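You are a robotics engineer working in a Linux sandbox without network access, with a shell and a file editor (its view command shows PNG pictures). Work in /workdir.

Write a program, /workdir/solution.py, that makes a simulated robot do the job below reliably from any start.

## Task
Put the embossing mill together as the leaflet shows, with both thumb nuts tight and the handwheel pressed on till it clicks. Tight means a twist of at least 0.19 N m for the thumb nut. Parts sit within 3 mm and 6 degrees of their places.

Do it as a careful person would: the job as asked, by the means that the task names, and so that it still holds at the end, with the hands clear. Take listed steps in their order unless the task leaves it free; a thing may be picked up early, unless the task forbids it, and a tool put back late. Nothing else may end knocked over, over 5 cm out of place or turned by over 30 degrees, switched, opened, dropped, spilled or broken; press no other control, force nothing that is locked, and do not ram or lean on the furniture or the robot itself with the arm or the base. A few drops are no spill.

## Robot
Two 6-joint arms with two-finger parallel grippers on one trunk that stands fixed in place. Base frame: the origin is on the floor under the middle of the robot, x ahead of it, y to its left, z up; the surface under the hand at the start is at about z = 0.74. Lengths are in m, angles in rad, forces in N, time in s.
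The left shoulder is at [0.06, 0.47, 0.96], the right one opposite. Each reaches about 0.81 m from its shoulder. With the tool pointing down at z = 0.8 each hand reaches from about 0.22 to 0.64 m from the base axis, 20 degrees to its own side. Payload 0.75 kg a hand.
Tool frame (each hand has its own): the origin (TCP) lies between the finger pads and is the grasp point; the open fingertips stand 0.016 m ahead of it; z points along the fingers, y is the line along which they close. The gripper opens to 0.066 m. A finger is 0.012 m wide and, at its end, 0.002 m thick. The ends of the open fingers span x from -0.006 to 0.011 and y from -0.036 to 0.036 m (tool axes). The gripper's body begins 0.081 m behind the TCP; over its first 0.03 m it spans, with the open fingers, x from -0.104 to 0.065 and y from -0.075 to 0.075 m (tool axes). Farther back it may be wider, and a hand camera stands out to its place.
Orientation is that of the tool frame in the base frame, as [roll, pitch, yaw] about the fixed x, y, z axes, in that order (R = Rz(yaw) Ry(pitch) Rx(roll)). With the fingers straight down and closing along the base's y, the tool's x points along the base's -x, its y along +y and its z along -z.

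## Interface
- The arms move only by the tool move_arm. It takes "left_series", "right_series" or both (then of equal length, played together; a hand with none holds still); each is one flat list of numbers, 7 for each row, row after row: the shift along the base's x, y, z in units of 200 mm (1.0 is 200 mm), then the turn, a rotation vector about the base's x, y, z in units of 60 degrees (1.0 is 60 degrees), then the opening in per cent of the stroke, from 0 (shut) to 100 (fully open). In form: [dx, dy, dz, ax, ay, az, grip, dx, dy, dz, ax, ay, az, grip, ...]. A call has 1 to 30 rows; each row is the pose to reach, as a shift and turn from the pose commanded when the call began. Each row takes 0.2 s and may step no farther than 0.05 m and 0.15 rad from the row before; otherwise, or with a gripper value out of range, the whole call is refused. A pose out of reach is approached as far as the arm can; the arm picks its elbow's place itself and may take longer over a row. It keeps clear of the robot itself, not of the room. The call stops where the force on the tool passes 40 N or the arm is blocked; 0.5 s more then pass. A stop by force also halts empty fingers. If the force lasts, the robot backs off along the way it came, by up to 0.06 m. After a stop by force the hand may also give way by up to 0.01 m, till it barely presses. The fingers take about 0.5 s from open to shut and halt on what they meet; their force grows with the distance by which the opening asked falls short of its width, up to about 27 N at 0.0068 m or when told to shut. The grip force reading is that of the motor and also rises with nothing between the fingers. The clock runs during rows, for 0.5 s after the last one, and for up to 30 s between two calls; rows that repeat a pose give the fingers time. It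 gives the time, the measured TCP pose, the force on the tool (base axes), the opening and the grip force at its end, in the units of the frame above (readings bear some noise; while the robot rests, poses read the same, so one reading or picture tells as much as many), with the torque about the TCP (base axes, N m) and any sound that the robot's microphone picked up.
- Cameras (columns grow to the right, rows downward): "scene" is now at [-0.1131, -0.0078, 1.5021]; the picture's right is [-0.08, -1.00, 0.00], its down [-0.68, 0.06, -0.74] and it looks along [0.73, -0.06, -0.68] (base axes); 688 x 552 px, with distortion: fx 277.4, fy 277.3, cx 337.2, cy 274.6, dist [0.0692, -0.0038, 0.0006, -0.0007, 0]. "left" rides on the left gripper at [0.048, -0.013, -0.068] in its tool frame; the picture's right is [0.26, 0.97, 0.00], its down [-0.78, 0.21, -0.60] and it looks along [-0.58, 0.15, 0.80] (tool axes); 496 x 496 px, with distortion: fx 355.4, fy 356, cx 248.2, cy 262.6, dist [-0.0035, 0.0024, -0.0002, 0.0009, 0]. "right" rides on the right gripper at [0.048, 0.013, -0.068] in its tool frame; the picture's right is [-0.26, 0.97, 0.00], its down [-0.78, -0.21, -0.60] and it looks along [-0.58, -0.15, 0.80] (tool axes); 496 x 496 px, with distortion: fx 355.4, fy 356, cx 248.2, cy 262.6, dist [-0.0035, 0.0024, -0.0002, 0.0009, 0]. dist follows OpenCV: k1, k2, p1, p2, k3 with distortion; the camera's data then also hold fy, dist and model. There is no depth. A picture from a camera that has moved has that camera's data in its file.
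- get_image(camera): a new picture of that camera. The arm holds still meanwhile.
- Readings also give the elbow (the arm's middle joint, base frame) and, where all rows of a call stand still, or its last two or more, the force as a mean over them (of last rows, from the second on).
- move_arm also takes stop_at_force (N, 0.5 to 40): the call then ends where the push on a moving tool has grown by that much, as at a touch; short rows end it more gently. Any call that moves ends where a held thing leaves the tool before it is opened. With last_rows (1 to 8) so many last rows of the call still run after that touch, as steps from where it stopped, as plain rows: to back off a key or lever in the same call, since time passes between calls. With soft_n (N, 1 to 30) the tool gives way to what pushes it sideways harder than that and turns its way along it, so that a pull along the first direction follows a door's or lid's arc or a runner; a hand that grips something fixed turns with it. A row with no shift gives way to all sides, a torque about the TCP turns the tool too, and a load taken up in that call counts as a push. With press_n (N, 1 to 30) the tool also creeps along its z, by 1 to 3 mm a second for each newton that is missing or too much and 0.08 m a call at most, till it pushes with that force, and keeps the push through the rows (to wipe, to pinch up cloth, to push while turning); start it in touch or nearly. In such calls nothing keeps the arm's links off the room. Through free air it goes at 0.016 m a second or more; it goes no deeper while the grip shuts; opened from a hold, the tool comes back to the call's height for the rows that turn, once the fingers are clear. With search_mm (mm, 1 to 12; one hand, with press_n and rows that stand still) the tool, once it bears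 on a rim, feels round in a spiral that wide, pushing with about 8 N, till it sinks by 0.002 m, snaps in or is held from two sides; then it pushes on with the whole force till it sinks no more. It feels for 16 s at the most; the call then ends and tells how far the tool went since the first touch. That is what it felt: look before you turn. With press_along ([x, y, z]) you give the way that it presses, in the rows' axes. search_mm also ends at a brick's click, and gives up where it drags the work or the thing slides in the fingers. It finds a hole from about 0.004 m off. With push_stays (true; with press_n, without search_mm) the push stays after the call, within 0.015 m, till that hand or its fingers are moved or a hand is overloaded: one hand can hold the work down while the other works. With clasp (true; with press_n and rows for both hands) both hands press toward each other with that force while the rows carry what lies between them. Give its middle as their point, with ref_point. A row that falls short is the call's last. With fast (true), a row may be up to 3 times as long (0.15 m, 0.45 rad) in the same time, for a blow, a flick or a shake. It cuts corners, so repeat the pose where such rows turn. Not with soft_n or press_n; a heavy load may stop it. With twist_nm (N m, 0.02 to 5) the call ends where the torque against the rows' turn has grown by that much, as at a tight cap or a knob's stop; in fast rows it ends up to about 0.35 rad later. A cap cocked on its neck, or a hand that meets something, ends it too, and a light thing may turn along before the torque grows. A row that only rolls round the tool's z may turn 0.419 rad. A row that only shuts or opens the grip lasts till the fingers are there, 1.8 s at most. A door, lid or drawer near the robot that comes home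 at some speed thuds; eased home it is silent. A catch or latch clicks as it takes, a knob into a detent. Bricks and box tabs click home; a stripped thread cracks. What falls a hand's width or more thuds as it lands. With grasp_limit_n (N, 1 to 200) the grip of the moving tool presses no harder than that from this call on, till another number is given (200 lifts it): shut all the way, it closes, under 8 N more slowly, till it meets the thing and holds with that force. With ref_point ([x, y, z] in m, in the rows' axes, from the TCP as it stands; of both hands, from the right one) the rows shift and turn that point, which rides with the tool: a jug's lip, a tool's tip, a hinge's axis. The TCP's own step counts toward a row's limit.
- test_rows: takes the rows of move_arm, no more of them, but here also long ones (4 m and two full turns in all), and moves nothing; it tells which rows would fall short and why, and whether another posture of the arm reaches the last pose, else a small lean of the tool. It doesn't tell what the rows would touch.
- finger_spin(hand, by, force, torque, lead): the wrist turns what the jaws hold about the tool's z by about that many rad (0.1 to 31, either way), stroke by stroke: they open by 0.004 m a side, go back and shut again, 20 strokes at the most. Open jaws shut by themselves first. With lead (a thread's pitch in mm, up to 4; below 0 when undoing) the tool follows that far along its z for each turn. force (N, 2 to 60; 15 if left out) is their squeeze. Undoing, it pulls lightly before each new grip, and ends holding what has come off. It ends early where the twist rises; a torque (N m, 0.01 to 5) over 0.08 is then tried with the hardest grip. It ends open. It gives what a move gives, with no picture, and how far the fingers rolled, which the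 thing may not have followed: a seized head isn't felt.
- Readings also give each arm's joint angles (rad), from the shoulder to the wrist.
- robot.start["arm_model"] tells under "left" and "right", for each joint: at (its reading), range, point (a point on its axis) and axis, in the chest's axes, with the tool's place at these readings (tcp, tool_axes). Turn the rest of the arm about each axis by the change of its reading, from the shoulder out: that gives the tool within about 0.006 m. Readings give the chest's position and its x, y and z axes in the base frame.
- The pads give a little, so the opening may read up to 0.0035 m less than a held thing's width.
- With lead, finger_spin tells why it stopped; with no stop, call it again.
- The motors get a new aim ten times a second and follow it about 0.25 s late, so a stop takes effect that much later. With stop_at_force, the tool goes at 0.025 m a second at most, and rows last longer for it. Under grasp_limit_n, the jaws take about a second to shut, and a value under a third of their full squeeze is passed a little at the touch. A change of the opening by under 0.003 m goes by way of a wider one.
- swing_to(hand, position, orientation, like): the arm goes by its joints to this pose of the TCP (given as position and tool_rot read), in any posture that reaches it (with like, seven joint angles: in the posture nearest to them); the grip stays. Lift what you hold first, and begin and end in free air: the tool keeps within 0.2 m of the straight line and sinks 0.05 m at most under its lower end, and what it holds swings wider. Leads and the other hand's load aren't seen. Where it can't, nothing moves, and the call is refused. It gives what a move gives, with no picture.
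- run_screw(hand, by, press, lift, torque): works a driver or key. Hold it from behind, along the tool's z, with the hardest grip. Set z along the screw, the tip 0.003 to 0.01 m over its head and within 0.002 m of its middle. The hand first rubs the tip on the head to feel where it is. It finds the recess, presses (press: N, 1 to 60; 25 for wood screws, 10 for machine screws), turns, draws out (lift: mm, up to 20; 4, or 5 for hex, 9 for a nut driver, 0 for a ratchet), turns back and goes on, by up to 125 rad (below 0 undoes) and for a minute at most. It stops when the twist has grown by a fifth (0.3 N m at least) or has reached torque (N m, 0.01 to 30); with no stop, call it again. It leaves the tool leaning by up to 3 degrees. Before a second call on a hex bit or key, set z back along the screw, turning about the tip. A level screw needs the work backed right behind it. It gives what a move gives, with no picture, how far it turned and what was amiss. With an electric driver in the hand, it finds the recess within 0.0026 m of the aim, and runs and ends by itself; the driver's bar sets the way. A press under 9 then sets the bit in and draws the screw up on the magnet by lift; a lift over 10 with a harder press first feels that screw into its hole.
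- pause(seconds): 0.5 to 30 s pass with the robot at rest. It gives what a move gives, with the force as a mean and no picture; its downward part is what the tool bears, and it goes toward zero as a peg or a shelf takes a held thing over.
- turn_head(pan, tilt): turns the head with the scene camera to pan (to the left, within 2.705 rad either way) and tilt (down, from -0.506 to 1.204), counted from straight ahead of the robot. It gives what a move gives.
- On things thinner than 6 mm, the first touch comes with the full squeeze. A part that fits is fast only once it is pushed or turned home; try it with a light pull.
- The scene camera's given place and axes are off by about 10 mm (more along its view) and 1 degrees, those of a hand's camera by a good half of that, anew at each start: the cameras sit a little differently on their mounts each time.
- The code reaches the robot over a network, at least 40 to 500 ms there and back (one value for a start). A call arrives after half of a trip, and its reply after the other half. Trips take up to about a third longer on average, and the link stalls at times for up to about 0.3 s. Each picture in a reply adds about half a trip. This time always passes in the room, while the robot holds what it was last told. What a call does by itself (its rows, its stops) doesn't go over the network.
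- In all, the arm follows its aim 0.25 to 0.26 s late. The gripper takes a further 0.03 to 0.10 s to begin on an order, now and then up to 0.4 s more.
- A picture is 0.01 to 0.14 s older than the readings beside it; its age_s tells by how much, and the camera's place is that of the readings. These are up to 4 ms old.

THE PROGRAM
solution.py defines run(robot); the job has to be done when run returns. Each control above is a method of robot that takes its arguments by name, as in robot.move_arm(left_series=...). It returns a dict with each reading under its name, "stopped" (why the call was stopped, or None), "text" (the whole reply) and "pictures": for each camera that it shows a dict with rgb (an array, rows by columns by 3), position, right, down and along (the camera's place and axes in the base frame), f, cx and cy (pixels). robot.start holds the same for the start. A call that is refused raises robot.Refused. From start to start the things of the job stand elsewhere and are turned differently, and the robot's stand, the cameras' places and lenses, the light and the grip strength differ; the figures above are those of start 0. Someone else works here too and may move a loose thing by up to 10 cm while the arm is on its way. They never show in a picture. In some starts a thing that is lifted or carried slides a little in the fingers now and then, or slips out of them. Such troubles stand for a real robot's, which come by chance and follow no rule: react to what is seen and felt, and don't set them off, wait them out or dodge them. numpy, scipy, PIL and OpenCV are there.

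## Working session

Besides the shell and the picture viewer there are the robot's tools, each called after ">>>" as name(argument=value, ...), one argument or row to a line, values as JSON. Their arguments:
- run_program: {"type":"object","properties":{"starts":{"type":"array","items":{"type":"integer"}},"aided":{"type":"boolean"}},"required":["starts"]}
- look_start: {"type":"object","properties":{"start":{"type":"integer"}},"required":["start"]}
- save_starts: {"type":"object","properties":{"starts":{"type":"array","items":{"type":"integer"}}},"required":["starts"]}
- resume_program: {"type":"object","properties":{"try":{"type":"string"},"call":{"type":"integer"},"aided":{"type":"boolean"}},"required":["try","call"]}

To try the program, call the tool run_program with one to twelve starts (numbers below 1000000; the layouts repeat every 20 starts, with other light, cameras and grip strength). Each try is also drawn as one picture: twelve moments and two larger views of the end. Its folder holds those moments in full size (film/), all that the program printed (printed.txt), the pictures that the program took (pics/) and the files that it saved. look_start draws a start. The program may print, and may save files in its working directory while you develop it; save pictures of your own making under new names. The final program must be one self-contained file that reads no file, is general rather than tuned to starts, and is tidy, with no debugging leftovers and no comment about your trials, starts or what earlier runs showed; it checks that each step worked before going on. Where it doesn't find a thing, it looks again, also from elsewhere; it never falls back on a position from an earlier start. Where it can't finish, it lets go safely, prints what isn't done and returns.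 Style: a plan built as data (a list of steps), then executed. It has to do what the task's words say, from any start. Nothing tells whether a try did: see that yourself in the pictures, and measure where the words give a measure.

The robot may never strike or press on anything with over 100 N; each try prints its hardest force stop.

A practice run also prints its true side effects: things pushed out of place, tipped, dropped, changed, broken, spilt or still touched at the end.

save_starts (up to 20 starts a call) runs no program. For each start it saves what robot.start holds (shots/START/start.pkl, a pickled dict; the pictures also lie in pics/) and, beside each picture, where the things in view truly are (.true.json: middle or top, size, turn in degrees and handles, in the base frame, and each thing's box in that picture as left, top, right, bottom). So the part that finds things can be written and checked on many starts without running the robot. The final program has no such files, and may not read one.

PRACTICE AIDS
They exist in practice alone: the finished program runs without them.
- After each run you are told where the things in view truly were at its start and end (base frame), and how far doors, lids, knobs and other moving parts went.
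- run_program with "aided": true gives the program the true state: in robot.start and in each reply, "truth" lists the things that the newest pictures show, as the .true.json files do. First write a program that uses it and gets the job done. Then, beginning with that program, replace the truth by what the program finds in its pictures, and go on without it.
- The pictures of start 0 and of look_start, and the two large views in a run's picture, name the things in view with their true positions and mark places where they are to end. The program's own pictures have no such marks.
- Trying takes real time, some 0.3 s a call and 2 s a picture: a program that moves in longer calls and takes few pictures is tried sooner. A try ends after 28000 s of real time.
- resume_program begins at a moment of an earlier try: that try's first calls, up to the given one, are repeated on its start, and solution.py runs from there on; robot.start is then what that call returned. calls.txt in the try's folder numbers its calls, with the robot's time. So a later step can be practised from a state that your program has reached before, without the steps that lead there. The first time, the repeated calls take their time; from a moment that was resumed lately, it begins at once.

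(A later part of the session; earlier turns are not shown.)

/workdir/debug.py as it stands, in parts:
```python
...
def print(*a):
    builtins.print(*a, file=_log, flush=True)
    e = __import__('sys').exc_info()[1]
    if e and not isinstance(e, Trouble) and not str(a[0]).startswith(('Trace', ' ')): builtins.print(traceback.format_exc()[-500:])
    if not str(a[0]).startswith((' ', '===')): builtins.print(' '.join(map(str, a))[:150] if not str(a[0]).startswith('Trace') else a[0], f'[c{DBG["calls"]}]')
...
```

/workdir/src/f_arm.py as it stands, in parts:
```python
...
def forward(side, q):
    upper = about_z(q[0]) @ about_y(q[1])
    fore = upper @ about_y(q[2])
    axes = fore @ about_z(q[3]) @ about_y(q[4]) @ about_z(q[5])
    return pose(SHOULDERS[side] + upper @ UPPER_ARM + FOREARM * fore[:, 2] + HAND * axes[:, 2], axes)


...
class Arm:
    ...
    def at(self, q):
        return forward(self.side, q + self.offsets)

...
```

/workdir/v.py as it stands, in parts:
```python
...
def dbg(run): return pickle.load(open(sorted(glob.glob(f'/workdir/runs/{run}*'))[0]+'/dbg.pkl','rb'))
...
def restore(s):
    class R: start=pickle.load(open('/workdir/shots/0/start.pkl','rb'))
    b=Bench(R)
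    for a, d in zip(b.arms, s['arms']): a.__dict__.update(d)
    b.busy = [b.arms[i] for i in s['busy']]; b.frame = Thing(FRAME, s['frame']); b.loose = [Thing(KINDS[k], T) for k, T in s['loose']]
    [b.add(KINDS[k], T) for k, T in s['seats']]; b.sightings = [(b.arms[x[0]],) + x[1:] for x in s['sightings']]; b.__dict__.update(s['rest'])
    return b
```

>>> run_program(
  starts=[6,7,8,9,10,11,12,13],
)

```text
start 6: the program ran to its end; ended at 1491 s after 1068 calls; force stops 0; side effects: none; picture: runs/030_start6/film.png
truly, at the start (base frame, m): mill frame middle [0.586, -0.079, 0.797], turned -94.0 degrees; rubber roller middle [0.672, 0.2, 0.764], turned 180.0 degrees; brass roller middle [0.602, 0.19, 0.764], turned 180.0 degrees; bronze bearing middle [0.495, -0.225, 0.762], turned -90.0 degrees; pressure block middle [0.495, -0.34, 0.76], turned -90.0 degrees; clamp bar middle [0.58, -0.23, 0.758], turned -90.0 degrees; feed table middle [0.505, 0.255, 0.758], turned -90.0 degrees; bronze bearing middle [0.495, -0.282, 0.762], turned -90.0 degrees; pressure block middle [0.495, -0.397, 0.76], turned -90.0 degrees; clamp bar middle [0.58, -0.285, 0.758], turned -90.0 degrees; feed table middle [0.505, 0.145, 0.758], turned -90.0 degrees; thumb nut middle [0.665, -0.232, 0.755], turned 90.0 degrees; thumb nut middle [0.665, -0.294, 0.755], turned 90.0 degrees; handwheel middle [0.619, -0.381, 0.774], turned 0.0 degrees; bearing board middle [0.58, -0.31, 0.749], turned -90.0 degrees; roller board middle [0.58, 0.2, 0.747], turned -90.0 degrees
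truly, at the end (base frame, m): mill frame middle [0.324, -0.017, 0.797], turned -56.0 degrees; rubber roller middle [0.324, -0.017, 0.78], turned 34.0 degrees; brass roller middle [0.329, -0.025, 0.812], turned -146.0 degrees; bronze bearing middle [0.293, 0.029, 0.799], turned 124.0 degrees; pressure block middle [0.293, 0.029, 0.824], turned 124.0 degrees; clamp bar middle [0.355, -0.062, 0.84], turned 125.0 degrees; feed table middle [0.282, -0.045, 0.791], turned 125.0 degrees; bronze bearing middle [0.355, -0.063, 0.799], turned -56.0 degrees; pressure block middle [0.355, -0.062, 0.824], turned -56.0 degrees; clamp bar middle [0.293, 0.029, 0.84], turned 124.0 degrees; feed table middle [0.365, 0.011, 0.791], turned 124.0 degrees; thumb nut middle [0.373, -0.05, 0.852], turned -8.0 degrees; thumb nut middle [0.311, 0.041, 0.852], turned -55.0 degrees; handwheel middle [0.368, -0.082, 0.812], turned -146.0 degrees; bearing board middle [0.58, -0.311, 0.749], turned -90.0 degrees; roller board middle [0.58, 0.2, 0.747], turned -90.0 degrees
slide the frame within reach of both hands: the right arm was stopped: stopped in row 22 (right hand): the held thing left the tool; the commanded pos [c53]
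feed table by the studs: the feed table does not go in [c872]
The mill is put together. [c1068]
END 1068 calls, 173 pictures, 1775 s real, 138 s cpu [c1068]

start 7: the program ran to its end; ended at 3366 s after 1511 calls; force stops 0; side effects: none; picture: runs/030_start7/film.png
truly, at the start (base frame, m): mill frame middle [0.554, -0.04, 0.797], turned -77.0 degrees; rubber roller middle [0.672, 0.2, 0.764], turned 180.0 degrees; brass roller middle [0.602, 0.19, 0.764], turned 180.0 degrees; bronze bearing middle [0.495, -0.225, 0.762], turned -90.0 degrees; pressure block middle [0.495, -0.34, 0.76], turned -90.0 degrees; clamp bar middle [0.58, -0.23, 0.758], turned -90.0 degrees; feed table middle [0.505, 0.255, 0.758], turned -90.0 degrees; bronze bearing middle [0.495, -0.282, 0.762], turned -90.0 degrees; pressure block middle [0.495, -0.397, 0.76], turned -90.0 degrees; clamp bar middle [0.58, -0.285, 0.758], turned -90.0 degrees; feed table middle [0.505, 0.145, 0.758], turned -90.0 degrees; thumb nut middle [0.665, -0.232, 0.755], turned 90.0 degrees; thumb nut middle [0.665, -0.294, 0.755], turned 90.0 degrees; handwheel middle [0.619, -0.381, 0.774], turned 0.0 degrees; bearing board middle [0.58, -0.31, 0.749], turned -90.0 degrees; roller board middle [0.58, 0.2, 0.747], turned -90.0 degrees
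truly, at the end (base frame, m): mill frame middle [0.327, -0.015, 0.797], turned -69.0 degrees; rubber roller middle [0.327, -0.015, 0.78], turned 21.0 degrees; brass roller middle [0.33, -0.024, 0.812], turned -159.0 degrees; pressure block middle [0.307, 0.036, 0.824], turned 111.0 degrees; clamp bar middle [0.346, -0.066, 0.84], turned -69.0 degrees; feed table middle [0.499, 0.257, 0.758], turned -90.0 degrees; bronze bearing middle [0.307, 0.037, 0.799], turned 111.0 degrees; pressure block middle [0.346, -0.067, 0.824], turned 111.0 degrees; clamp bar middle [0.307, 0.037, 0.84], turned 111.0 degrees; feed table middle [0.5, 0.147, 0.758], turned -90.0 degrees; thumb nut middle [0.438, -0.342, 0.75], turned -148.0 degrees; thumb nut middle [0.327, 0.044, 0.852], turned -116.0 degrees; handwheel middle [0.621, -0.381, 0.774], turned -180.0 degrees; bearing board middle [0.58, -0.31, 0.749], turned -90.0 degrees; roller board middle [0.574, 0.202, 0.747], turned -90.0 degrees
thumb nut far from the handwheel: the right arm was stopped: stopped in row 1 (right hand): the held thing left the tool; the commanded pose is now th [c541]
thumb nut by the handwheel: the right arm was stopped: stopped in row 7 (right hand): the held thing left the tool; the commanded pose is now the meas [c653]
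thumb nut by the handwheel: the thumb nut could not be picked up [c905]
thumb nut by the handwheel: the thumb nut could not be picked up [c1099]
thumb nut by the handwheel: the thumb nut could not be picked up [c1318]
thumb nut by the handwheel: the thumb nut could not be picked up [c1507]
Not done: thumb nut by the handwheel; feed table by the studs; feed table by the dowels; handwheel [c1511]
END 1511 calls, 454 pictures, 2815 s real, 188 s cpu [c1511]

start 8: the program ran to its end; ended at 1540 s after 1053 calls; force stops 0; side effects: none; picture: runs/030_start8/film.png
truly, at the start (base frame, m): mill frame middle [0.538, -0.04, 0.797], turned -82.0 degrees; rubber roller middle [0.677, 0.216, 0.764], turned -180.0 degrees; brass roller middle [0.607, 0.205, 0.764], turned -180.0 degrees; bronze bearing middle [0.495, -0.225, 0.762], turned -90.0 degrees; pressure block middle [0.495, -0.34, 0.76], turned -90.0 degrees; clamp bar middle [0.58, -0.23, 0.758], turned -90.0 degrees; feed table middle [0.509, 0.269, 0.758], turned -90.0 degrees; bronze bearing middle [0.495, -0.282, 0.762], turned -90.0 degrees; pressure block middle [0.495, -0.397, 0.76], turned -90.0 degrees; clamp bar middle [0.58, -0.285, 0.758], turned -90.0 degrees; feed table middle [0.51, 0.159, 0.758], turned -90.0 degrees; thumb nut middle [0.665, -0.232, 0.755], turned 90.0 degrees; thumb nut middle [0.665, -0.294, 0.755], turned 90.0 degrees; handwheel middle [0.619, -0.381, 0.774], turned 0.0 degrees; roller board middle [0.584, 0.215, 0.747], turned -90.0 degrees; bearing board middle [0.58, -0.31, 0.749], turned -90.0 degrees
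truly, at the end (base frame, m): mill frame middle [0.322, -0.011, 0.797], turned -63.0 degrees; rubber roller middle [0.323, -0.011, 0.78], turned 27.0 degrees; brass roller middle [0.327, -0.019, 0.812], turned -152.0 degrees; bronze bearing middle [0.348, -0.059, 0.799], turned 118.0 degrees; pressure block middle [0.348, -0.059, 0.824], turned 117.0 degrees; clamp bar middle [0.348, -0.059, 0.84], turned -62.0 degrees; feed table middle [0.278, -0.034, 0.791], turned 118.0 degrees; bronze bearing middle [0.297, 0.038, 0.799], turned 117.0 degrees; pressure block middle [0.297, 0.038, 0.824], turned 117.0 degrees; clamp bar middle [0.297, 0.038, 0.84], turned 117.0 degrees; feed table middle [0.367, 0.012, 0.791], turned 118.0 degrees; thumb nut middle [0.367, -0.05, 0.852], turned 16.0 degrees; thumb nut middle [0.316, 0.048, 0.852], turned 77.0 degrees; handwheel middle [0.36, -0.081, 0.812], turned -152.0 degrees; bearing board middle [0.579, -0.311, 0.749], turned -90.0 degrees; roller board middle [0.579, 0.216, 0.747], turned -89.0 degrees
thumb nut far from the handwheel: the right arm was stopped: stopped in row 15 (right hand): the held thing left the tool; the commanded pose is now t [c594]
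thumb nut far from the handwheel: the right arm was stopped: stopped in row 5 (right hand): the held thing left the tool; the commanded pose is now th [c622]
thumb nut far from the handwheel: the right arm was stopped: stopped in row 3 (right hand): the held thing left the tool; the commanded pose is now th [c689]
The mill is put together. [c1053]
END 1053 calls, 166 pictures, 1675 s real, 130 s cpu [c1053]

start 9: the program ran to its end; ended at 1616 s after 1029 calls; force stops 0; side effects: none; picture: runs/030_start9/film.png
truly, at the start (base frame, m): mill frame middle [0.589, -0.038, 0.797], turned -91.0 degrees; rubber roller middle [0.677, 0.228, 0.764], turned 179.0 degrees; brass roller middle [0.607, 0.22, 0.764], turned 179.0 degrees; bronze bearing middle [0.495, -0.225, 0.762], turned -90.0 degrees; pressure block middle [0.495, -0.34, 0.76], turned -90.0 degrees; clamp bar middle [0.58, -0.23, 0.758], turned -90.0 degrees; feed table middle [0.511, 0.286, 0.758], turned -91.0 degrees; bronze bearing middle [0.495, -0.282, 0.762], turned -90.0 degrees; pressure block middle [0.495, -0.397, 0.76], turned -90.0 degrees; clamp bar middle [0.58, -0.285, 0.758], turned -90.0 degrees; feed table middle [0.509, 0.176, 0.758], turned -91.0 degrees; thumb nut middle [0.665, -0.232, 0.755], turned 90.0 degrees; thumb nut middle [0.665, -0.294, 0.755], turned 90.0 degrees; handwheel middle [0.619, -0.381, 0.774], turned 0.0 degrees; bearing board middle [0.58, -0.31, 0.749], turned -90.0 degrees; roller board middle [0.585, 0.23, 0.747], turned -91.0 degrees
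truly, at the end (base frame, m): mill frame middle [0.321, -0.016, 0.797], turned -69.0 degrees; rubber roller middle [0.321, -0.016, 0.78], turned 21.0 degrees; brass roller middle [0.325, -0.025, 0.812], turned -159.0 degrees; pressure block middle [0.341, -0.067, 0.824], turned 111.0 degrees; clamp bar middle [0.341, -0.067, 0.84], turned -69.0 degrees; feed table middle [0.367, 0.002, 0.791], turned -69.0 degrees; bronze bearing middle [0.341, -0.068, 0.799], turned 111.0 degrees; pressure block middle [0.301, 0.035, 0.824], turned 111.0 degrees; clamp bar middle [0.301, 0.035, 0.84], turned 111.0 degrees; feed table middle [0.274, -0.034, 0.791], turned -68.0 degrees; thumb nut middle [0.361, -0.06, 0.852], turned -18.0 degrees; thumb nut middle [0.321, 0.043, 0.852], turned -70.0 degrees; handwheel middle [0.35, -0.09, 0.812], turned -159.0 degrees; bearing board middle [0.576, -0.312, 0.749], turned -90.0 degrees; roller board middle [0.584, 0.231, 0.747], turned -91.0 degrees
thumb nut far from the handwheel: the right arm was stopped: stopped in row 15 (right hand): the held thing left the tool; the commanded pose is now t [c523]
thumb nut far from the handwheel: the right arm was stopped: stopped in row 15 (right hand): the held thing left the tool; the commanded pose is now t [c572]
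thumb nut far from the handwheel: the right arm was stopped: stopped in row 3 (right hand): the held thing left the tool; the commanded pose is now th [c616]
thumb nut by the handwheel: the thumb nut does not go in [c772]
The mill is put together. [c1029]
END 1029 calls, 176 pictures, 1753 s real, 128 s cpu [c1029]

start 10: the program ran to its end; ended at 1540 s after 1005 calls; force stops 0; side effects: none; picture: runs/030_start10/film.png
truly, at the start (base frame, m): mill frame middle [0.537, -0.068, 0.797], turned -105.0 degrees; rubber roller middle [0.677, 0.197, 0.764], turned 179.0 degrees; brass roller middle [0.606, 0.188, 0.764], turned 179.0 degrees; bronze bearing middle [0.495, -0.225, 0.762], turned -90.0 degrees; pressure block middle [0.495, -0.34, 0.76], turned -90.0 degrees; clamp bar middle [0.58, -0.23, 0.758], turned -90.0 degrees; feed table middle [0.51, 0.254, 0.758], turned -91.0 degrees; bronze bearing middle [0.495, -0.282, 0.762], turned -90.0 degrees; pressure block middle [0.495, -0.397, 0.76], turned -90.0 degrees; clamp bar middle [0.58, -0.285, 0.758], turned -90.0 degrees; feed table middle [0.509, 0.144, 0.758], turned -91.0 degrees; thumb nut middle [0.665, -0.232, 0.755], turned 90.0 degrees; thumb nut middle [0.665, -0.294, 0.755], turned 90.0 degrees; handwheel middle [0.619, -0.381, 0.774], turned 0.0 degrees; bearing board middle [0.58, -0.31, 0.749], turned -90.0 degrees; roller board middle [0.584, 0.198, 0.747], turned -91.0 degrees
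truly, at the end (base frame, m): mill frame middle [0.313, -0.007, 0.797], turned -55.0 degrees; rubber roller middle [0.313, -0.007, 0.78], turned 35.0 degrees; brass roller middle [0.319, -0.014, 0.812], turned -145.0 degrees; bronze bearing middle [0.282, 0.039, 0.799], turned 125.0 degrees; pressure block middle [0.282, 0.039, 0.824], turned 125.0 degrees; clamp bar middle [0.344, -0.052, 0.84], turned 124.0 degrees; feed table middle [0.272, -0.035, 0.791], turned 125.0 degrees; bronze bearing middle [0.345, -0.052, 0.799], turned -55.0 degrees; pressure block middle [0.345, -0.052, 0.824], turned 125.0 degrees; clamp bar middle [0.282, 0.038, 0.84], turned 125.0 degrees; feed table middle [0.354, 0.021, 0.791], turned 125.0 degrees; thumb nut middle [0.363, -0.04, 0.852], turned -5.0 degrees; thumb nut middle [0.3, 0.051, 0.852], turned 122.0 degrees; handwheel middle [0.359, -0.071, 0.812], turned -145.0 degrees; bearing board middle [0.579, -0.31, 0.749], turned -90.0 degrees; roller board middle [0.586, 0.198, 0.747], turned -91.0 degrees
thumb nut far from the handwheel: the right arm was stopped: stopped in row 12 (right hand): the held thing left the tool; the commanded pose is now t [c548]
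thumb nut far from the handwheel: the right arm was stopped: stopped in row 8 (right hand): the held thing left the tool; the commanded pose is now th [c586]
thumb nut by the handwheel: the right arm was stopped: stopped in row 14 (right hand): the held thing left the tool; the commanded pose is now the mea [c745]
The mill is put together. [c1005]
END 1005 calls, 167 pictures, 1761 s real, 137 s cpu [c1005]

start 11: the program ran to its end; ended at 827 s after 508 calls; force stops 0; side effects: em bar is still touched; picture: runs/030_start11/film.png
truly, at the start (base frame, m): mill frame middle [0.583, -0.081, 0.797], turned -95.0 degrees; rubber roller middle [0.672, 0.2, 0.764], turned 180.0 degrees; brass roller middle [0.602, 0.19, 0.764], turned 180.0 degrees; bronze bearing middle [0.495, -0.225, 0.762], turned -90.0 degrees; pressure block middle [0.495, -0.34, 0.76], turned -90.0 degrees; clamp bar middle [0.58, -0.23, 0.758], turned -90.0 degrees; feed table middle [0.505, 0.255, 0.758], turned -90.0 degrees; bronze bearing middle [0.495, -0.282, 0.762], turned -90.0 degrees; pressure block middle [0.495, -0.397, 0.76], turned -90.0 degrees; clamp bar middle [0.58, -0.285, 0.758], turned -90.0 degrees; feed table middle [0.505, 0.145, 0.758], turned -90.0 degrees; thumb nut middle [0.665, -0.232, 0.755], turned 90.0 degrees; thumb nut middle [0.665, -0.294, 0.755], turned 90.0 degrees; handwheel middle [0.619, -0.381, 0.774], turned 0.0 degrees; bearing board middle [0.58, -0.31, 0.749], turned -90.0 degrees; roller board middle [0.58, 0.2, 0.747], turned -90.0 degrees
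truly, at the end (base frame, m): mill frame middle [0.337, -0.019, 0.797], turned -59.0 degrees; rubber roller middle [0.337, -0.019, 0.78], turned 31.0 degrees; brass roller middle [0.342, -0.028, 0.812], turned -149.0 degrees; bronze bearing middle [0.308, 0.028, 0.799], turned 121.0 degrees; pressure block middle [0.366, -0.066, 0.824], turned 121.0 degrees; clamp bar middle [0.29, -0.334, 0.977], turned 119.0 degrees; feed table middle [0.502, 0.256, 0.758], turned -90.0 degrees; bronze bearing middle [0.366, -0.066, 0.799], turned -59.0 degrees; pressure block middle [0.308, 0.028, 0.824], turned 121.0 degrees; clamp bar middle [0.309, 0.028, 0.84], turned 122.0 degrees; feed table middle [0.502, 0.146, 0.758], turned -90.0 degrees; thumb nut middle [0.665, -0.232, 0.755], turned 90.0 degrees; thumb nut middle [0.665, -0.294, 0.755], turned 90.0 degrees; handwheel middle [0.619, -0.381, 0.774], turned 0.0 degrees; bearing board middle [0.58, -0.31, 0.749], turned -90.0 degrees; roller board middle [0.577, 0.201, 0.747], turned -90.0 degrees
clamp bar by the handwheel: the clamp bar has slid too far in the fingers [c484]
clamp bar by the handwheel: there is no room to set the clamp bar down [c489]
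clamp bar by the handwheel: there is no room to set the clamp bar down [c494]
clamp bar by the handwheel: there is no room to set the clamp bar down [c499]
clamp bar by the handwheel: there is no room to set the clamp bar down [c504]
Not done: clamp bar by the handwheel; thumb nut far from the handwheel; thumb nut by the handwheel; feed table by the studs; feed table by the dowels; [c508]
END 508 calls, 101 pictures, 899 s real, 91 s cpu [c508]

start 12: the program ran to its end; ended at 1575 s after 1057 calls; force stops 0; side effects: none; picture: runs/030_start12/film.png
truly, at the start (base frame, m): mill frame middle [0.557, -0.056, 0.797], turned -88.0 degrees; rubber roller middle [0.675, 0.193, 0.764], turned 179.0 degrees; brass roller middle [0.605, 0.184, 0.764], turned 179.0 degrees; bronze bearing middle [0.495, -0.225, 0.762], turned -90.0 degrees; pressure block middle [0.495, -0.34, 0.76], turned -90.0 degrees; clamp bar middle [0.58, -0.23, 0.758], turned -90.0 degrees; feed table middle [0.509, 0.25, 0.758], turned -91.0 degrees; bronze bearing middle [0.495, -0.282, 0.762], turned -90.0 degrees; pressure block middle [0.495, -0.397, 0.76], turned -90.0 degrees; clamp bar middle [0.58, -0.285, 0.758], turned -90.0 degrees; feed table middle [0.507, 0.141, 0.758], turned -91.0 degrees; thumb nut middle [0.665, -0.232, 0.755], turned 90.0 degrees; thumb nut middle [0.665, -0.294, 0.755], turned 90.0 degrees; handwheel middle [0.619, -0.381, 0.774], turned 0.0 degrees; bearing board middle [0.58, -0.31, 0.749], turned -90.0 degrees
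truly, at the end (base frame, m): mill frame middle [0.319, -0.018, 0.797], turned -65.0 degrees; rubber roller middle [0.319, -0.017, 0.78], turned 25.0 degrees; brass roller middle [0.323, -0.026, 0.812], turned -155.0 degrees; bronze bearing middle [0.295, 0.032, 0.799], turned 115.0 degrees; pressure block middle [0.295, 0.032, 0.824], turned 115.0 degrees; clamp bar middle [0.342, -0.067, 0.84], turned -65.0 degrees; feed table middle [0.364, 0.003, 0.791], turned -65.0 degrees; bronze bearing middle [0.342, -0.068, 0.799], turned -65.0 degrees; pressure block middle [0.342, -0.067, 0.824], turned 115.0 degrees; clamp bar middle [0.296, 0.032, 0.84], turned -65.0 degrees; feed table middle [0.273, -0.039, 0.791], turned -64.0 degrees; thumb nut middle [0.362, -0.058, 0.852], turned 23.0 degrees; thumb nut middle [0.315, 0.041, 0.852], turned -59.0 degrees; handwheel middle [0.353, -0.089, 0.812], turned -155.0 degrees; bearing board middle [0.576, -0.311, 0.749], turned -90.0 degrees; roller board middle [0.581, 0.195, 0.747], turned -91.0 degrees
clamp bar far from the handwheel: the right arm cannot reach that far [c400]
clamp bar by the handwheel: the clamp bar has slid too far in the fingers [c443]
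clamp bar by the handwheel: the right hand bears on something [c470]
clamp bar by the handwheel: the clamp bar has slid too far in the fingers [c514]
clamp bar by the handwheel: the right hand bears on something [c536]
thumb nut far from the handwheel: the right arm was stopped: stopped in row 8 (right hand): the held thing left the tool; the commanded pose is now th [c695]
The mill is put together. [c1057]
END 1057 calls, 176 pictures, 1673 s real, 131 s cpu [c1057]

start 13: the program ran to its end; ended at 1597 s after 1082 calls; force stops 0; side effects: none; picture: runs/030_start13/film.png
truly, at the start (base frame, m): mill frame middle [0.594, -0.064, 0.797], turned -96.0 degrees; rubber roller middle [0.675, 0.188, 0.764], turned 179.0 degrees; brass roller middle [0.605, 0.178, 0.764], turned 179.0 degrees; bronze bearing middle [0.495, -0.225, 0.762], turned -90.0 degrees; pressure block middle [0.495, -0.34, 0.76], turned -90.0 degrees; clamp bar middle [0.58, -0.23, 0.758], turned -90.0 degrees; feed table middle [0.508, 0.244, 0.758], turned -91.0 degrees; bronze bearing middle [0.495, -0.282, 0.762], turned -90.0 degrees; pressure block middle [0.495, -0.397, 0.76], turned -90.0 degrees; clamp bar middle [0.58, -0.285, 0.758], turned -90.0 degrees; feed table middle [0.507, 0.134, 0.758], turned -91.0 degrees; thumb nut middle [0.665, -0.232, 0.755], turned 90.0 degrees; thumb nut middle [0.665, -0.294, 0.755], turned 90.0 degrees; handwheel middle [0.619, -0.381, 0.774], turned 0.0 degrees; bearing board middle [0.58, -0.31, 0.749], turned -90.0 degrees; roller board middle [0.583, 0.189, 0.747], turned -91.0 degrees
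truly, at the end (base frame, m): mill frame middle [0.293, -0.017, 0.797], turned -70.0 degrees; rubber roller middle [0.293, -0.018, 0.78], turned 20.0 degrees; brass roller middle [0.296, -0.026, 0.812], turned -160.0 degrees; bronze bearing middle [0.312, -0.069, 0.799], turned 110.0 degrees; pressure block middle [0.312, -0.069, 0.824], turned 111.0 degrees; clamp bar middle [0.311, -0.069, 0.84], turned -70.0 degrees; feed table middle [0.246, -0.035, 0.791], turned 111.0 degrees; bronze bearing middle [0.274, 0.034, 0.799], turned 110.0 degrees; pressure block middle [0.274, 0.034, 0.824], turned 110.0 degrees; clamp bar middle [0.274, 0.035, 0.84], turned 110.0 degrees; feed table middle [0.34, 0.0, 0.791], turned 110.0 degrees; thumb nut middle [0.333, -0.061, 0.852], turned 120.0 degrees; thumb nut middle [0.294, 0.042, 0.852], turned -155.0 degrees; handwheel middle [0.321, -0.092, 0.812], turned -160.0 degrees; bearing board middle [0.576, -0.311, 0.749], turned -90.0 degrees; roller board middle [0.579, 0.19, 0.747], turned -91.0 degrees
slide the frame within reach of both hands: the right arm was stopped: stopped in row 6 (right hand): the held thing left the tool; the commanded pose [c57]
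bearing by the handwheel: the right arm was stopped: stopped in row 7 (right hand): the held thing left the tool; the commanded pose is now the measur [c192]
thumb nut far from the handwheel: the right arm was stopped: stopped in row 2 (right hand): the held thing left the tool; the commanded pose is now th [c621]
thumb nut far from the handwheel: the right arm was stopped: stopped in row 3 (right hand): the held thing left the tool; the commanded pose is now th [c639]
thumb nut far from the handwheel: the right arm was stopped: stopped in row 3 (right hand): the held thing left the tool; the commanded pose is now th [c656]
thumb nut far from the handwheel: the right arm was stopped: stopped in row 1 (right hand): the held thing left the tool; the commanded pose is now th [c676]
The mill is put together. [c1082]
END 1082 calls, 176 pictures, 1754 s real, 131 s cpu [c1082]
```

```bash
cd /workdir; for s in 8 9; do echo "--- $s"; grep -n -B7 -A3 'reply move_arm.*left the tool' runs/030_start$s/log.txt | grep -v 'thumb nut far' | cut -c1-135 | head -42; done
```

```text
--- 8
796-   inspect 5.1 (5.2) score 0.65 frame [329.02  -7.09] -66.6
797-      mv r c588 err [-0.03  1.54 -0.27  0.06  0.1  -0.03] F [5.5, 11.2, -0.8] w 41.5
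798-      mv r c589 err [-0.43 -0.98 -4.28 -0.29 -0.11  0.32] F [3.7, 6.4, -1.7] w 41.5
799-      mv r c590 err [-1.47 -0.16 -0.22 -0.24  0.33 -0.  ] F [1.2, 3.2, -1.1] w 41.5
800-      mv r c591 err [ 0.26  0.91  1.68  0.27 -0.27 -0.1 ] F [3.3, 7.2, -1.1] w 41.5
801-   shut 22.599999999999998 11.8
802-      push [-0.  -0.  -1.5] c593 tool [327.7   51.68 873.06] F [-4.0, -6.4, -2.8]
803:   reply move_arm [] stopped in row 15 (right hand): the held thing left the tool; the commanded pose is now the measured one
805-      mv contact r c596 err [-1.09 -1.45 -4.46 -0.29  0.05  0.04] F [-3.2, -7.1, -1.3] w 12.4
806-      mv r c600 err [-0.13  0.79  4.8   0.48  0.01 -0.12] F [3.0, 6.1, 2.4] w 66.0
--
828-    fit thumb nut 0.66 e38 d[ 0.49 -0.51 -0.27  0.12 -0.44 -0.  ] sd[0.41 0.23 0.58 1.13 1.13 1.5 ]
829-   inspect 2.7 (2.8) score 0.66 frame [328.55  -6.72] -66.8
830-      mv r c617 err [ 0.67 -0.61 -2.85 -0.09  0.4  -0.14] F [6.6, 12.9, -0.8] w 41.4
831-      mv r c618 err [ 0.26 -0.6  -0.75 -0.1   0.37 -0.1 ] F [1.2, 1.6, -1.8] w 41.4
832-      mv r c619 err [-0.66  0.61 -0.28 -0.08 -0.26 -0.01] F [1.2, 0.1, -1.8] w 41.4
833-   shut 22.599999999999998 11.5
834-      push [-0.  -0.  -1.5] c621 tool [329.14  52.99 873.38] F [1.6, 3.1, -0.3]
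835:   reply move_arm [] stopped in row 5 (right hand): the held thing left the tool; the commanded pose is now the measured one
837-      mv contact r c624 err [ 0.39 -0.44 -1.5  -0.14  0.05  0.02] F [-5.0, -9.8, -2.6] w 10.0
838-      mv r c628 err [-0.89  1.54  4.06  0.71 -0.19  0.22] F [3.3, 7.2, 1.4] w 66.0
--
901-      roll c682 q6 -0.761 twist 0.04 F [5.9, 10.7, 6.4] w 22.8 t 1051.8
902-      roll c683 q6 -0.265 twist 0.03 F [2.0, 3.4, 0.1] w 22.8 t 1053.0
903-      roll c684 q6 0.225 twist 0.15 F [-1.8, -4.0, -0.2] w 22.8 t 1054.1
904-      roll c685 q6 0.745 twist -0.01 F [1.0, 3.4, 4.4] w 23.8 t 1055.3
905-      roll c686 q6 1.230 twist 0.13 F [-5.7, -10.6, 0.6] w 23.2 t 1057.0
906-      roll c687 q6 1.733 twist 0.08 F [-2.8, -0.6, -0.1] w 19.2 t 1058.7
907-      roll c688 q6 2.232 twist 0.09 F [4.3, 16.4, -0.5] w 5.3 t 1059.9
908:   reply move_arm [] stopped in row 3 (right hand): the held thing left the tool; the commanded pose is now the measured one
910-      mv contact r c691 err [-0.23 -0.09 -2.23  0.1  -0.1   0.04] F [3.6, 8.3, -0.8] w 8.0
911-      mv r c695 err [-1.16  0.85 11.89  0.49 -0.41  0.39] F [3.0, 7.5, 2.1] w 65.8
--- 9
711-   inspect 6.3 (6.4) score 0.66 frame [323.21 -14.13] -68.9
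712-      mv r c517 err [ -1.37  -1.13 -10.16  -1.04   0.34  -0.03] F [5.2, 8.2, -0.9] w 41.6
713-      mv r c518 err [-0.55 -0.47 -1.85 -0.29  0.15 -0.03] F [3.5, 7.9, -1.5] w 41.6
714-      mv r c519 err [-0.4  -0.42 -1.22 -0.11  0.09 -0.04] F [1.8, 3.3, -3.0] w 41.6
715-      mv r c520 err [ 0.72 -0.71  2.11 -0.08 -0.13  0.32] F [3.7, 7.3, -0.7] w 41.6
716-   shut 22.700000000000003 9.8
717-      push [-0.  -0.  -1.5] c522 tool [323.45  44.35 876.63] F [1.3, 3.1, -1.8]
718:   reply move_arm [] stopped in row 15 (right hand): the held thing left the tool; the commanded pose is now the measured one
720-      mv contact r c525 err [-0.2  -0.2  -2.16 -0.09  0.14  0.2 ] F [-1.5, -2.5, -2.2] w 18.5
721-      mv r c529 err [ 0.35 -0.47  5.9   1.06 -0.35 -0.28] F [3.3, 6.8, 1.6] w 66.2
--
768-   inspect 2.4 (2.5) score 0.66 frame [324.02 -14.03] -68.9
769-      mv r c566 err [ 1.05  0.27  1.88 -0.01  0.02  0.02] F [4.7, 7.9, 0.1] w 41.8
770-      mv r c567 err [-1.34  0.14 -3.72 -0.03  0.02  0.16] F [1.6, 4.0, -0.8] w 41.8
771-      mv r c568 err [ 0.68 -1.08 -0.29 -0.14  0.11 -0.01] F [3.2, 7.1, -1.9] w 41.8
772-      mv r c569 err [ 1.38  0.48  3.25  0.32 -0.14 -0.03] F [-1.5, -1.5, -1.9] w 41.8
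773-   shut 22.599999999999998 9.6
774-      push [-0.  -0.  -1.5] c571 tool [324.26  45.   874.54] F [-1.5, -3.8, -0.9]
775:   reply move_arm [] stopped in row 15 (right hand): the held thing left the tool; the commanded pose is now the measured one
777-      mv contact r c574 err [-0.47 -0.97 -3.49 -0.31  0.31  0.04] F [-1.6, -2.3, -1.8] w 19.1
778-      mv r c578 err [-2.53 -0.55  3.95  0.66 -0.11  0.19] F [2.5, 6.5, 2.1] w 66.1
--
816-   shut 22.5 9.6
817-      push [-0.  -0.  -1.5] c610 tool [324.78  45.51 872.54] F [2.4, 4.9, -0.4]
818-      roll c611 q6 -2.258 twist 0.08 F [6.5, 10.9, 0.5] w 22.5 t 1039.8
819-      roll c612 q6 -1.754 twist 0.03 F [4.1, 6.8, 0.3] w 22.5 t 1041.1
820-      roll c613 q6 -1.260 twist 0.08 F [-0.1, -1.3, 0.2] w 22.5 t 1042.4
821-      roll c614 q6 -0.763 twist 0.03 F [-0.2, -3.3, 0.0] w 22.5 t 1043.6
822-      roll c615 q6 -0.262 twist 0.07 F [2.8, 4.5, 1.0] w 22.5 t 1044.9
823:   reply move_arm [] stopped in row 3 (right hand): the held thing left the tool; the commanded pose is now the measured one
825-      mv contact r c618 err [-0.13 -0.47 -2.1  -0.21  0.2  -0.03] F [-1.5, -2.3, -2.0] w 19.0
826-      mv r c621 err [ 0.96 -1.63  2.38  0.36 -0.31 -0.41] F [2.9, 6.6, 2.1] w 65.8
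```

```bash
cd /workdir; cat > t6.py <<'E'
from v import *
def show(run,a,b):
    D=dbg(run); bn=restore(D['states'][10]); T0=None
    for c,side,q,cmd,F,M,held in D['log']:
        if a<=c<=b:
            arm=next(x for x in bn.arms if x.side==side); T=arm.at(q); C=forward(side,cmd)
            if T0 is None: T0,C0=T,C
            d=T[:3,3]-T0[:3,3]
            print(c,f'q6 {q[5]:5.2f} world {d} tool {T[:3,:3].T@d} cmd {C[:3,3]-C0[:3,3]} F {np.array(F)} tilt {T[:2,2]*57.3} q-cmd {(q-cmd)[:5]*1000}')
show('030_start8',676,690); print(); show('030_start9',608,616)
E
python3 t6.py; grep -n -A12 'P.* call 67[0-9]' runs/030_start8/log.txt | cut -c1-150 | head -30
```

```text
676 q6 -2.75 world [0. 0. 0.] tool [0. 0. 0.] cmd [0. 0. 0.] F [3.5 6.3 0.8] tilt [0.21 0.22] q-cmd [ -0.24   7.28  31.64   2.57 -15.57]
677 q6 -2.75 world [-0.02 -0.13 -0.07] tool [-0.1   0.08  0.07] cmd [0. 0. 0.] F [3.5 5.3 2.1] tilt [0.2  0.21] q-cmd [ -0.3    6.73  32.93   2.55 -16.11]
678 q6 -2.75 world [-0.02 -0.13 -0.07] tool [-0.1   0.08  0.07] cmd [ 0.   0.  -1.5] F [-1.2 -3.2  0.1] tilt [0.2  0.21] q-cmd [ -0.3    6.48  28.41   2.55 -11.34]
679 q6 -2.26 world [-0.29  0.41 -0.14] tool [-0.19 -0.47  0.14] cmd [ 0.   0.  -1.5] F [-5.1 -9.7 -0.6] tilt [ 0.14 -0.07] q-cmd [ 0.96 16.54  9.1   1.3   2.87]
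680 q6 -1.76 world [-0.38  1.45 -0.25] tool [-0.73 -1.3   0.25] cmd [ 0.   0.  -1.5] F [0.3 2.7 1.6] tilt [0.21 0.11] q-cmd [ 1.8  18.14  6.36  1.58  0.59]
681 q6 -1.26 world [-0.16  1.68 -0.07] tool [-1.27 -1.12  0.08] cmd [ 0.   0.  -1.5] F [-2.7 -5.   0.1] tilt [0.26 0.19] q-cmd [ 1.66 18.02  6.01  1.54 -0.54]
682 q6 -0.76 world [ 0.53  2.2  -0.28] tool [-1.93 -1.18  0.29] cmd [ 0.   0.  -1.5] F [ 5.9 10.7  6.4] tilt [0.45 0.31] q-cmd [ 1.7  18.77  5.24 -0.45 -3.95]
683 q6 -0.27 world [ 1.15  2.03 -0.3 ] tool [-2.2  -0.76  0.32] cmd [ 0.   0.  -1.5] F [2.  3.4 0.1] tilt [0.43 0.32] q-cmd [ 0.53 19.75  3.41 -0.17 -3.11]
684 q6  0.23 world [ 1.4   1.04 -0.4 ] tool [-1.68 -0.45  0.41] cmd [ 0.   0.  -1.5] F [-1.8 -4.  -0.2] tilt [0.46 0.33] q-cmd [-0.52 13.43 16.04 -0.52 -9.75]
685 q6  0.74 world [-2.51 -0.09 -1.2 ] tool [2.35 0.86 1.21] cmd [ 0.   0.  -1.5] F [1.  3.4 4.4] tilt [-0.15 -0.27] q-cmd [ 2.95 14.09 17.41  4.3   2.3 ]
686 q6  1.23 world [-3.08  0.88 -1.18] tool [3.15 0.57 1.19] cmd [ 0.   0.  -1.5] F [ -5.7 -10.6   0.6] tilt [-0.15 -0.23] q-cmd [ 4.51 17.85 10.03  4.49  5.38]
687 q6  1.73 world [-8.66  6.41  0.42] tool [10.77  0.49 -0.37] cmd [ 0.   0.  -1.5] F [-2.8 -0.6 -0.1] tilt [0.02 0.44] q-cmd [16.4  18.23  3.97  7.11 -0.72]
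688 q6  2.23 world [-11.14  12.55   0.82] tool [16.32 -3.94 -0.58] cmd [ 0.   0.  -1.5] F [ 4.3 16.4 -0.5] tilt [0.52 1.55] q-cmd [ 24.61  19.74  -0.07   7.52 -19.46]
690 q6  2.38 world [-12.72  13.15  -0.48] tool [16.68 -7.49  0.73] cmd [-14.29  14.65  10.56] F [2.5 7.1 1.3] tilt [0.54 1.6 ] q-cmd [ -1.97  22.07  37.65   0.08 -21.54]

608 q6 -2.75 world [0. 0. 0.] tool [0. 0. 0.] cmd [0. 0. 0.] F [-0.5 -1.4 -3. ] tilt [0.58 0.61] q-cmd [ 3.97 40.68  1.77 -5.34  5.11]
609 q6 -2.76 world [0.91 0.79 0.47] tool [ 1.21  0.04 -0.45] cmd [0. 0. 0.] F [ 0.6  0.5 -0.9] tilt [0.52 1.08] q-cmd [ 1.62 38.97  3.56 -0.76 -1.71]
610 q6 -2.76 world [0.91 0.79 0.57] tool [ 1.22  0.04 -0.54] cmd [ 0.  -0.  -1.5] F [ 2.4  4.9 -0.4] tilt [0.52 1.08] q-cmd [ 1.62 38.69 -1.23 -0.77  3.25]
611 q6 -2.26 world [ 1.72 -0.22  0.51] tool [ 1.62  0.63 -0.49] cmd [ 0.  -0.  -1.5] F [ 6.5 10.9  0.5] tilt [0.62 1.  ] q-cmd [ 0.32 35.93  4.27 -2.89  1.08]
612 q6 -1.75 world [ 1.9  -1.35  0.39] tool [ 2.18  0.81 -0.39] cmd [ 0.  -0.  -1.5] F [4.1 6.8 0.3] tilt [0.53 0.77] q-cmd [-0.74 35.45  5.52 -3.24  4.5 ]
613 q6 -1.26 world [ 1.41 -2.56  0.29] tool [ 2.78  0.91 -0.3 ] cmd [ 0.  -0.  -1.5] F [-0.1 -1.3  0.2] tilt [0.41 0.54] q-cmd [-0.93 32.91 10.7  -3.32  6.43]
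614 q6 -0.76 world [ 0.43 -3.18 -0.05] tool [3.15 0.6  0.03] cmd [ 0.  -0.  -1.5] F [-0.2 -3.3  0. ] tilt [0.18 0.36] q-cmd [-0.63 32.5  12.58 -1.21  9.54]
615 q6 -0.26 world [-0.84 -2.26  0.23] tool [ 2.37  0.43 -0.25] cmd [ 0.  -0.  -1.5] F [2.8 4.5 1. ] tilt [0.2  0.46] q-cmd [ 1.88 31.85 12.89 -0.68  8.28]
888:  P117 right call 672 tool [325.23  51.99 877.43] w 41.4
889-    fit mill frame 0.53 e60 d[-0.42  1.03 -2.12  0.67 -0.49  0.28] sd[0.23 0.17 0.44 0.27 0.21 0.15]
890-    fit thumb nut 0.64 e36 d[ 0.37 -0.25 -0.78 -0.02 -0.08 -0.  ] sd[0.38 0.25 0.61 1.11 1.18 1.5 ]
891-   inspect 1.0 (1.0) score 0.64 frame [327.72  -6.15] -66.4
892-      mv r c673 err [-1.16 -1.2  -5.97 -0.09  0.15  0.07] F [2.7, 5.6, 0.3] w 41.4
893-      mv r c674 err [ 0.39 -0.11  3.77  0.13 -0.28 -0.25] F [2.0, 4.8, -0.2] w 41.4
894-      mv r c675 err [-0.2   1.49  4.93  0.56 -0.06  0.06] F [-4.3, -10.5, -1.8] w 41.4
895-      mv r c676 err [-0.87 -1.99 -6.05 -0.39  0.16  0.06] F [3.5, 6.3, 0.8] w 41.4
896-   shut 22.8 12.5
897-      push [-0.  -0.  -1.5] c678 tool [323.93  49.44 859.96] F [-1.2, -3.2, 0.1]
898-      roll c679 q6 -2.257 twist 0.04 F [-5.1, -9.7, -0.6] w 22.8 t 1048.2
899-      roll c680 q6 -1.759 twist 0.05 F [0.3, 2.7, 1.6] w 22.8 t 1049.4
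900-      roll c681 q6 -1.260 twist 0.03 F [-2.7, -5.0, 0.1] w 22.8 t 1050.6
```

```bash
cd /workdir; for s in 11 12; do echo "--- $s"; awk '/=== step 9/{p=1} /=== step 10/{p=0} p' runs/030_start$s/log.txt | grep -vE 'offsets|fit mill' | cut -c1-125 | sed 's/ sd\[.*//' | head -$((s==11?26:64)); done
```

```text
--- 11
=== step 9 clamp bar by the handwheel: call 427, t 724.2, 765 s real, 82 s cpu
 pick clamp bar at [ 577.62 -228.79  754.17] by right cost 3.4 grip [ 0.  -3.4 18.5] leans [0, 0]
      mv r c429 err [ 2.42 -0.98  2.24  0.06 -0.22 -0.15] F [1.7, 0.1, 1.8] w 65.6
  P88 right call 430 tool [ 576.49 -229.71  830.9 ] w 65.6
    fit clamp bar 0.57 e51 d[-0.19  1.37  0.12 -0.03  0.12 -0.26]
      mv r c431 err [-1.6  -0.74 -1.37 -0.09  0.41 -0.24] F [-5.1, -2.5, 1.5] w 65.6
  P89 right call 432 tool [ 572.45 -228.1   791.42] w 65.6
    fit clamp bar 0.51 e37 d[-0.49 -0.15  0.34 -0.05  0.12  0.07]
    fit clamp bar 0.50 e37 d[-0.48 -0.15  0.39 -0.04  0.1   0.06]
    fit clamp bar 0.76 e89 d[-0.88  1.12 -1.64  6.22  5.17  0.87]
      mv r c434 err [ 3.2  -1.61  3.74  0.09 -0.76  0.06] F [-7.9, -4.1, 1.5] w 24.2
      mv r c435 err [-1.27  1.63 -0.16  0.08  0.36  0.14] F [-4.5, -1.4, 1.2] w 24.2
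      mv r c436 err [-0.79  0.33 -0.18 -0.28  0.1  -0.19] F [-1.5, -1.6, 1.0] w 24.2
      mv r c437 err [ 1.85  1.28  1.16  0.26 -0.22 -0.05] F [2.1, 0.8, 0.8] w 24.2
      mv r c438 err [ 0.25 -0.39 -1.09 -0.02 -0.01  0.05] F [10.1, 3.8, -2.3] w 24.2
      mv r c439 err [ 0.01  0.   -0.82 -0.12 -0.13 -0.02] F [8.2, 2.8, -2.9] w 24.2
   shut 15.0 28.2
      mv r c441 err [-0.44  0.05 -0.87  0.06 -0.01  0.18] F [6.8, 3.2, -4.0] w 15.0
      mv r c442 err [-1.57 -0.65  0.82 -0.21  0.41 -0.05] F [5.9, 1.7, -2.2] w 15.0
  P90 right call 443 tool [ 572.61 -229.    903.51] w 15.0
    fit clamp bar 0.25 e-3 d[-0.37  0.36  0.33 -0.06 -0.14  0.92]
    fit clamp bar 0.62 e37 d[ 1.61 -0.34  5.32  0.19 -5.25 -0.59]
      mv r c445 err [-1.43  0.9  -0.15  0.2   0.04 -0.09] F [0.9, 0.7, 1.0] w 15.0
  P91 right call 446 tool [365.99 -58.52 887.79] w 15.0
    fit clamp bar 0.61 e35 d[-0.04  0.21 -0.03  0.01 -0.19 -0.77]
    fit clamp bar 0.61 e35 d[-0.5  -0.05  0.97 -0.63  1.04 -0.47]
--- 12
=== step 9 clamp bar by the handwheel: call 424, t 683.0, 700 s real, 73 s cpu
 pick clamp bar at [ 585.68 -229.83  755.1 ] by right cost 4.5 grip [ 0.  -3.4 18.5] leans [0, 0]
      mv r c427 err [ 0.85 -2.24  5.14 -0.37 -0.42 -0.8 ] F [-0.6, 0.0, 1.6] w 66.1
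  P85 right call 428 tool [ 582.9  -231.99  834.73] w 66.1
    fit clamp bar 0.70 e61 d[-3.96 -1.65 -2.13 -0.    0.13  0.22]
      mv r c429 err [-0.14  0.77  0.2   0.15 -0.09  0.14] F [0.7, 0.5, 2.0] w 66.1
  P86 right call 430 tool [ 578.15 -230.7   791.67] w 66.1
    fit clamp bar 0.56 e39 d[-0.8  -0.54  0.83  0.02  0.11 -0.15]
      mv r c432 err [ 0.04  1.28  0.82  0.16 -0.25  0.48] F [0.7, 0.1, 1.4] w 24.5
      mv r c433 err [-0.63  0.18 -1.4  -0.11  0.28 -0.25] F [-3.0, -1.1, 1.8] w 24.5
      mv r c434 err [-1.16 -0.13 -1.06 -0.1   0.34 -0.18] F [-7.3, -3.6, 1.2] w 24.5
      mv r c435 err [ 1.99  0.22 -0.36  0.27 -0.5   0.46] F [1.4, 0.9, 1.6] w 24.5
      mv r c436 err [-1.86 -1.24 -1.92 -0.22  0.42 -0.56] F [3.1, 1.8, -1.3] w 24.5
   shut 15.0 32.8
      mv r c438 err [-1.75 -0.58 -3.98 -0.12  0.51 -0.05] F [2.4, 0.7, -1.9] w 15.0
      mv r c439 err [ 3.05 -1.75  1.79  0.12 -0.23  0.41] F [0.9, -0.6, -2.8] w 15.0
  P87 right call 440 tool [ 577.19 -235.25  898.91] w 15.0
    fit clamp bar 0.39 e12 d[-0.32  0.18  0.38  0.16 -0.41  0.55]
    fit clamp bar 0.73 e50 d[ 2.18 -0.06  5.32  0.19 -1.42  0.23]
      mv r c442 err [-3.23  1.41  2.5   0.35 -0.11 -0.28] F [0.3, 0.8, 1.2] w 15.0
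  P88 right call 443 tool [347.42 -65.62 888.08] w 15.0
    fit clamp bar 0.68 e44 d[-0.11 -0.09 -0.    0.11 -0.36  0.04]
    fit clamp bar 0.67 e43 d[ 0.08  0.23 -0.4   0.02 -0.77 -0.47]
   => along 40.18 (40.5) aside 2.98 off [-2.47 -1.54 40.18  0.65  0.05  0.13]
clamp bar by the handwheel: the clamp bar has slid too far in the fingers
      mv contact r c444 err [-0.81 -1.23 -1.75 -0.4   0.38  0.31] F [0.8, 1.4, -3.1] w 15.0
      mv r c446 err [ 0.99  1.9   3.58  0.56 -0.7   0.32] F [3.6, 2.4, -0.6] w 15.0
      mv l c447 err [ 1.19  0.92 -1.99  0.17  0.19  0.36] F [-3.2, 5.8, -2.2] w 66.3
  P89 left call 448 tool [ 248.09   58.91 1037.12] w 66.3
      mv r c450 err [-0.23  0.8   2.13  0.13 -0.07  0.42] F [1.2, 0.3, 1.7] w 15.0
      mv r c451 err [-0.45 -1.49  0.47  0.   -0.13 -0.42] F [1.2, 0.6, 2.6] w 15.0
      mv r c452 err [-0.56 -0.63 -0.23  0.1   0.17  0.46] F [-2.7, -1.6, 0.6] w 15.0
      mv contact r c453 err [ 0.54  1.38  8.4   0.13 -0.02 -0.41] F [-8.5, -11.6, 28.8] w 14.9
      mv r c456 err [-0.7   0.54  0.53  0.12 -0.08 -0.37] F [0.3, 0.2, -4.0] w 28.0
 pick clamp bar at [ 330.54 -228.65  744.03] by right cost 3.2 grip [ 0.  -3.4 18.5] leans [0, 0]
      mv l c457 err [ 2.81 -1.98  5.69 -0.38 -1.27 -0.08] F [3.3, -2.9, 1.3] w 66.3
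      mv r c460 err [ 0.32  0.57 -1.39  0.06  0.04  0.19] F [-0.5, 1.0, 2.0] w 66.1
  P90 right call 461 tool [ 334.23 -228.27  817.14] w 66.1
    fit clamp bar 0.67 e57 d[-0.07  2.41 -4.16 -0.    0.01 -3.94]
      mv r c462 err [-0.11  1.03  0.91 -0.34  0.09 -0.39] F [-0.6, -0.4, 2.5] w 66.1
  P91 right call 463 tool [ 333.73 -225.55  779.27] w 66.1
    fit clamp bar 0.66 e68 d[ 0.75 -0.79 -0.71 -0.15 -0.01 -0.02]
      mv r c465 err [ 1.34  0.81  2.66  0.28 -0.14  0.15] F [1.1, 0.8, 2.4] w 23.9
      mv r c466 err [ 0.89  0.61 -0.06  0.    0.03  0.12] F [0.5, -0.2, 1.9] w 23.9
      mv r c467 err [-0.68 -0.93 -0.39  0.1  -0.08  0.05] F [1.3, 0.5, 2.6] w 23.9
      mv r c468 err [-0.74 -0.63 -1.1  -0.05  0.11 -0.54] F [-2.8, -2.8, 1.6] w 23.9
      mv r c469 err [-0.98 -1.09  1.11 -0.07  0.23  0.2 ] F [-5.0, -5.7, 10.0] w 23.4
clamp bar by the handwheel: the right hand bears on something
      mv contact r c471 err [-0.96  0.06  0.39 -0.01  0.09  0.1 ] F [0.1, 0.1, -3.2] w 23.8
      mv r c474 err [-2.92 -1.13 -2.14 -0.53  0.09  0.21] F [-1.9, -5.4, -2.6] w 65.7
  P92 right call 475 tool [ 249.94 -100.49 1029.65] w 65.7
 pick clamp bar at [ 331.22 -227.02  739.16] by right cost 3.3 grip [ 0.  -3.4 18.5] leans [0, 0]
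      mv r c477 err [ 3.88  2.95  1.06  0.41 -0.26  0.1 ] F [0.3, 1.0, 2.3] w 65.7
  P93 right call 478 tool [ 338.45 -224.31  814.71] w 65.7
    fit clamp bar 0.72 e81 d[ 2.07  0.7  -2.95 -0.05  0.01  0.16]
      mv r c479 err [-0.67 -0.29  1.68  0.25 -0.06 -0.2 ] F [1.1, 1.2, 1.5] w 65.7
  P94 right call 480 tool [ 336.   -226.81  776.38] w 65.7
    fit clamp bar 0.57 e40 d[ 0.71 -0.32  2.1  -0.03  0.01 -0.21]
      mv r c482 err [-0.75  0.2   0.15 -0.08  0.14  0.49] F [-3.0, -2.0, 2.5] w 24.0
      mv r c483 err [ 0.1  -0.27 -1.   -0.21  0.18 -0.24] F [-0.1, -0.8, 2.6] w 24.0
      mv r c484 err [ 0.63  0.16  1.9   0.31 -0.3   0.16] F [-0.2, -0.8, 13.7] w 23.5
      mv r c485 err [ 0.63  0.25  2.91  0.31 -0.3   0.17] F [-7.2, -4.7, 13.3] w 23.5
      mv r c486 err [ 0.63  0.25  2.91  0.31 -0.3   0.17] F [-5.8, -4.2, 13.5] w 23.5
   shut 15.2 33.3
```

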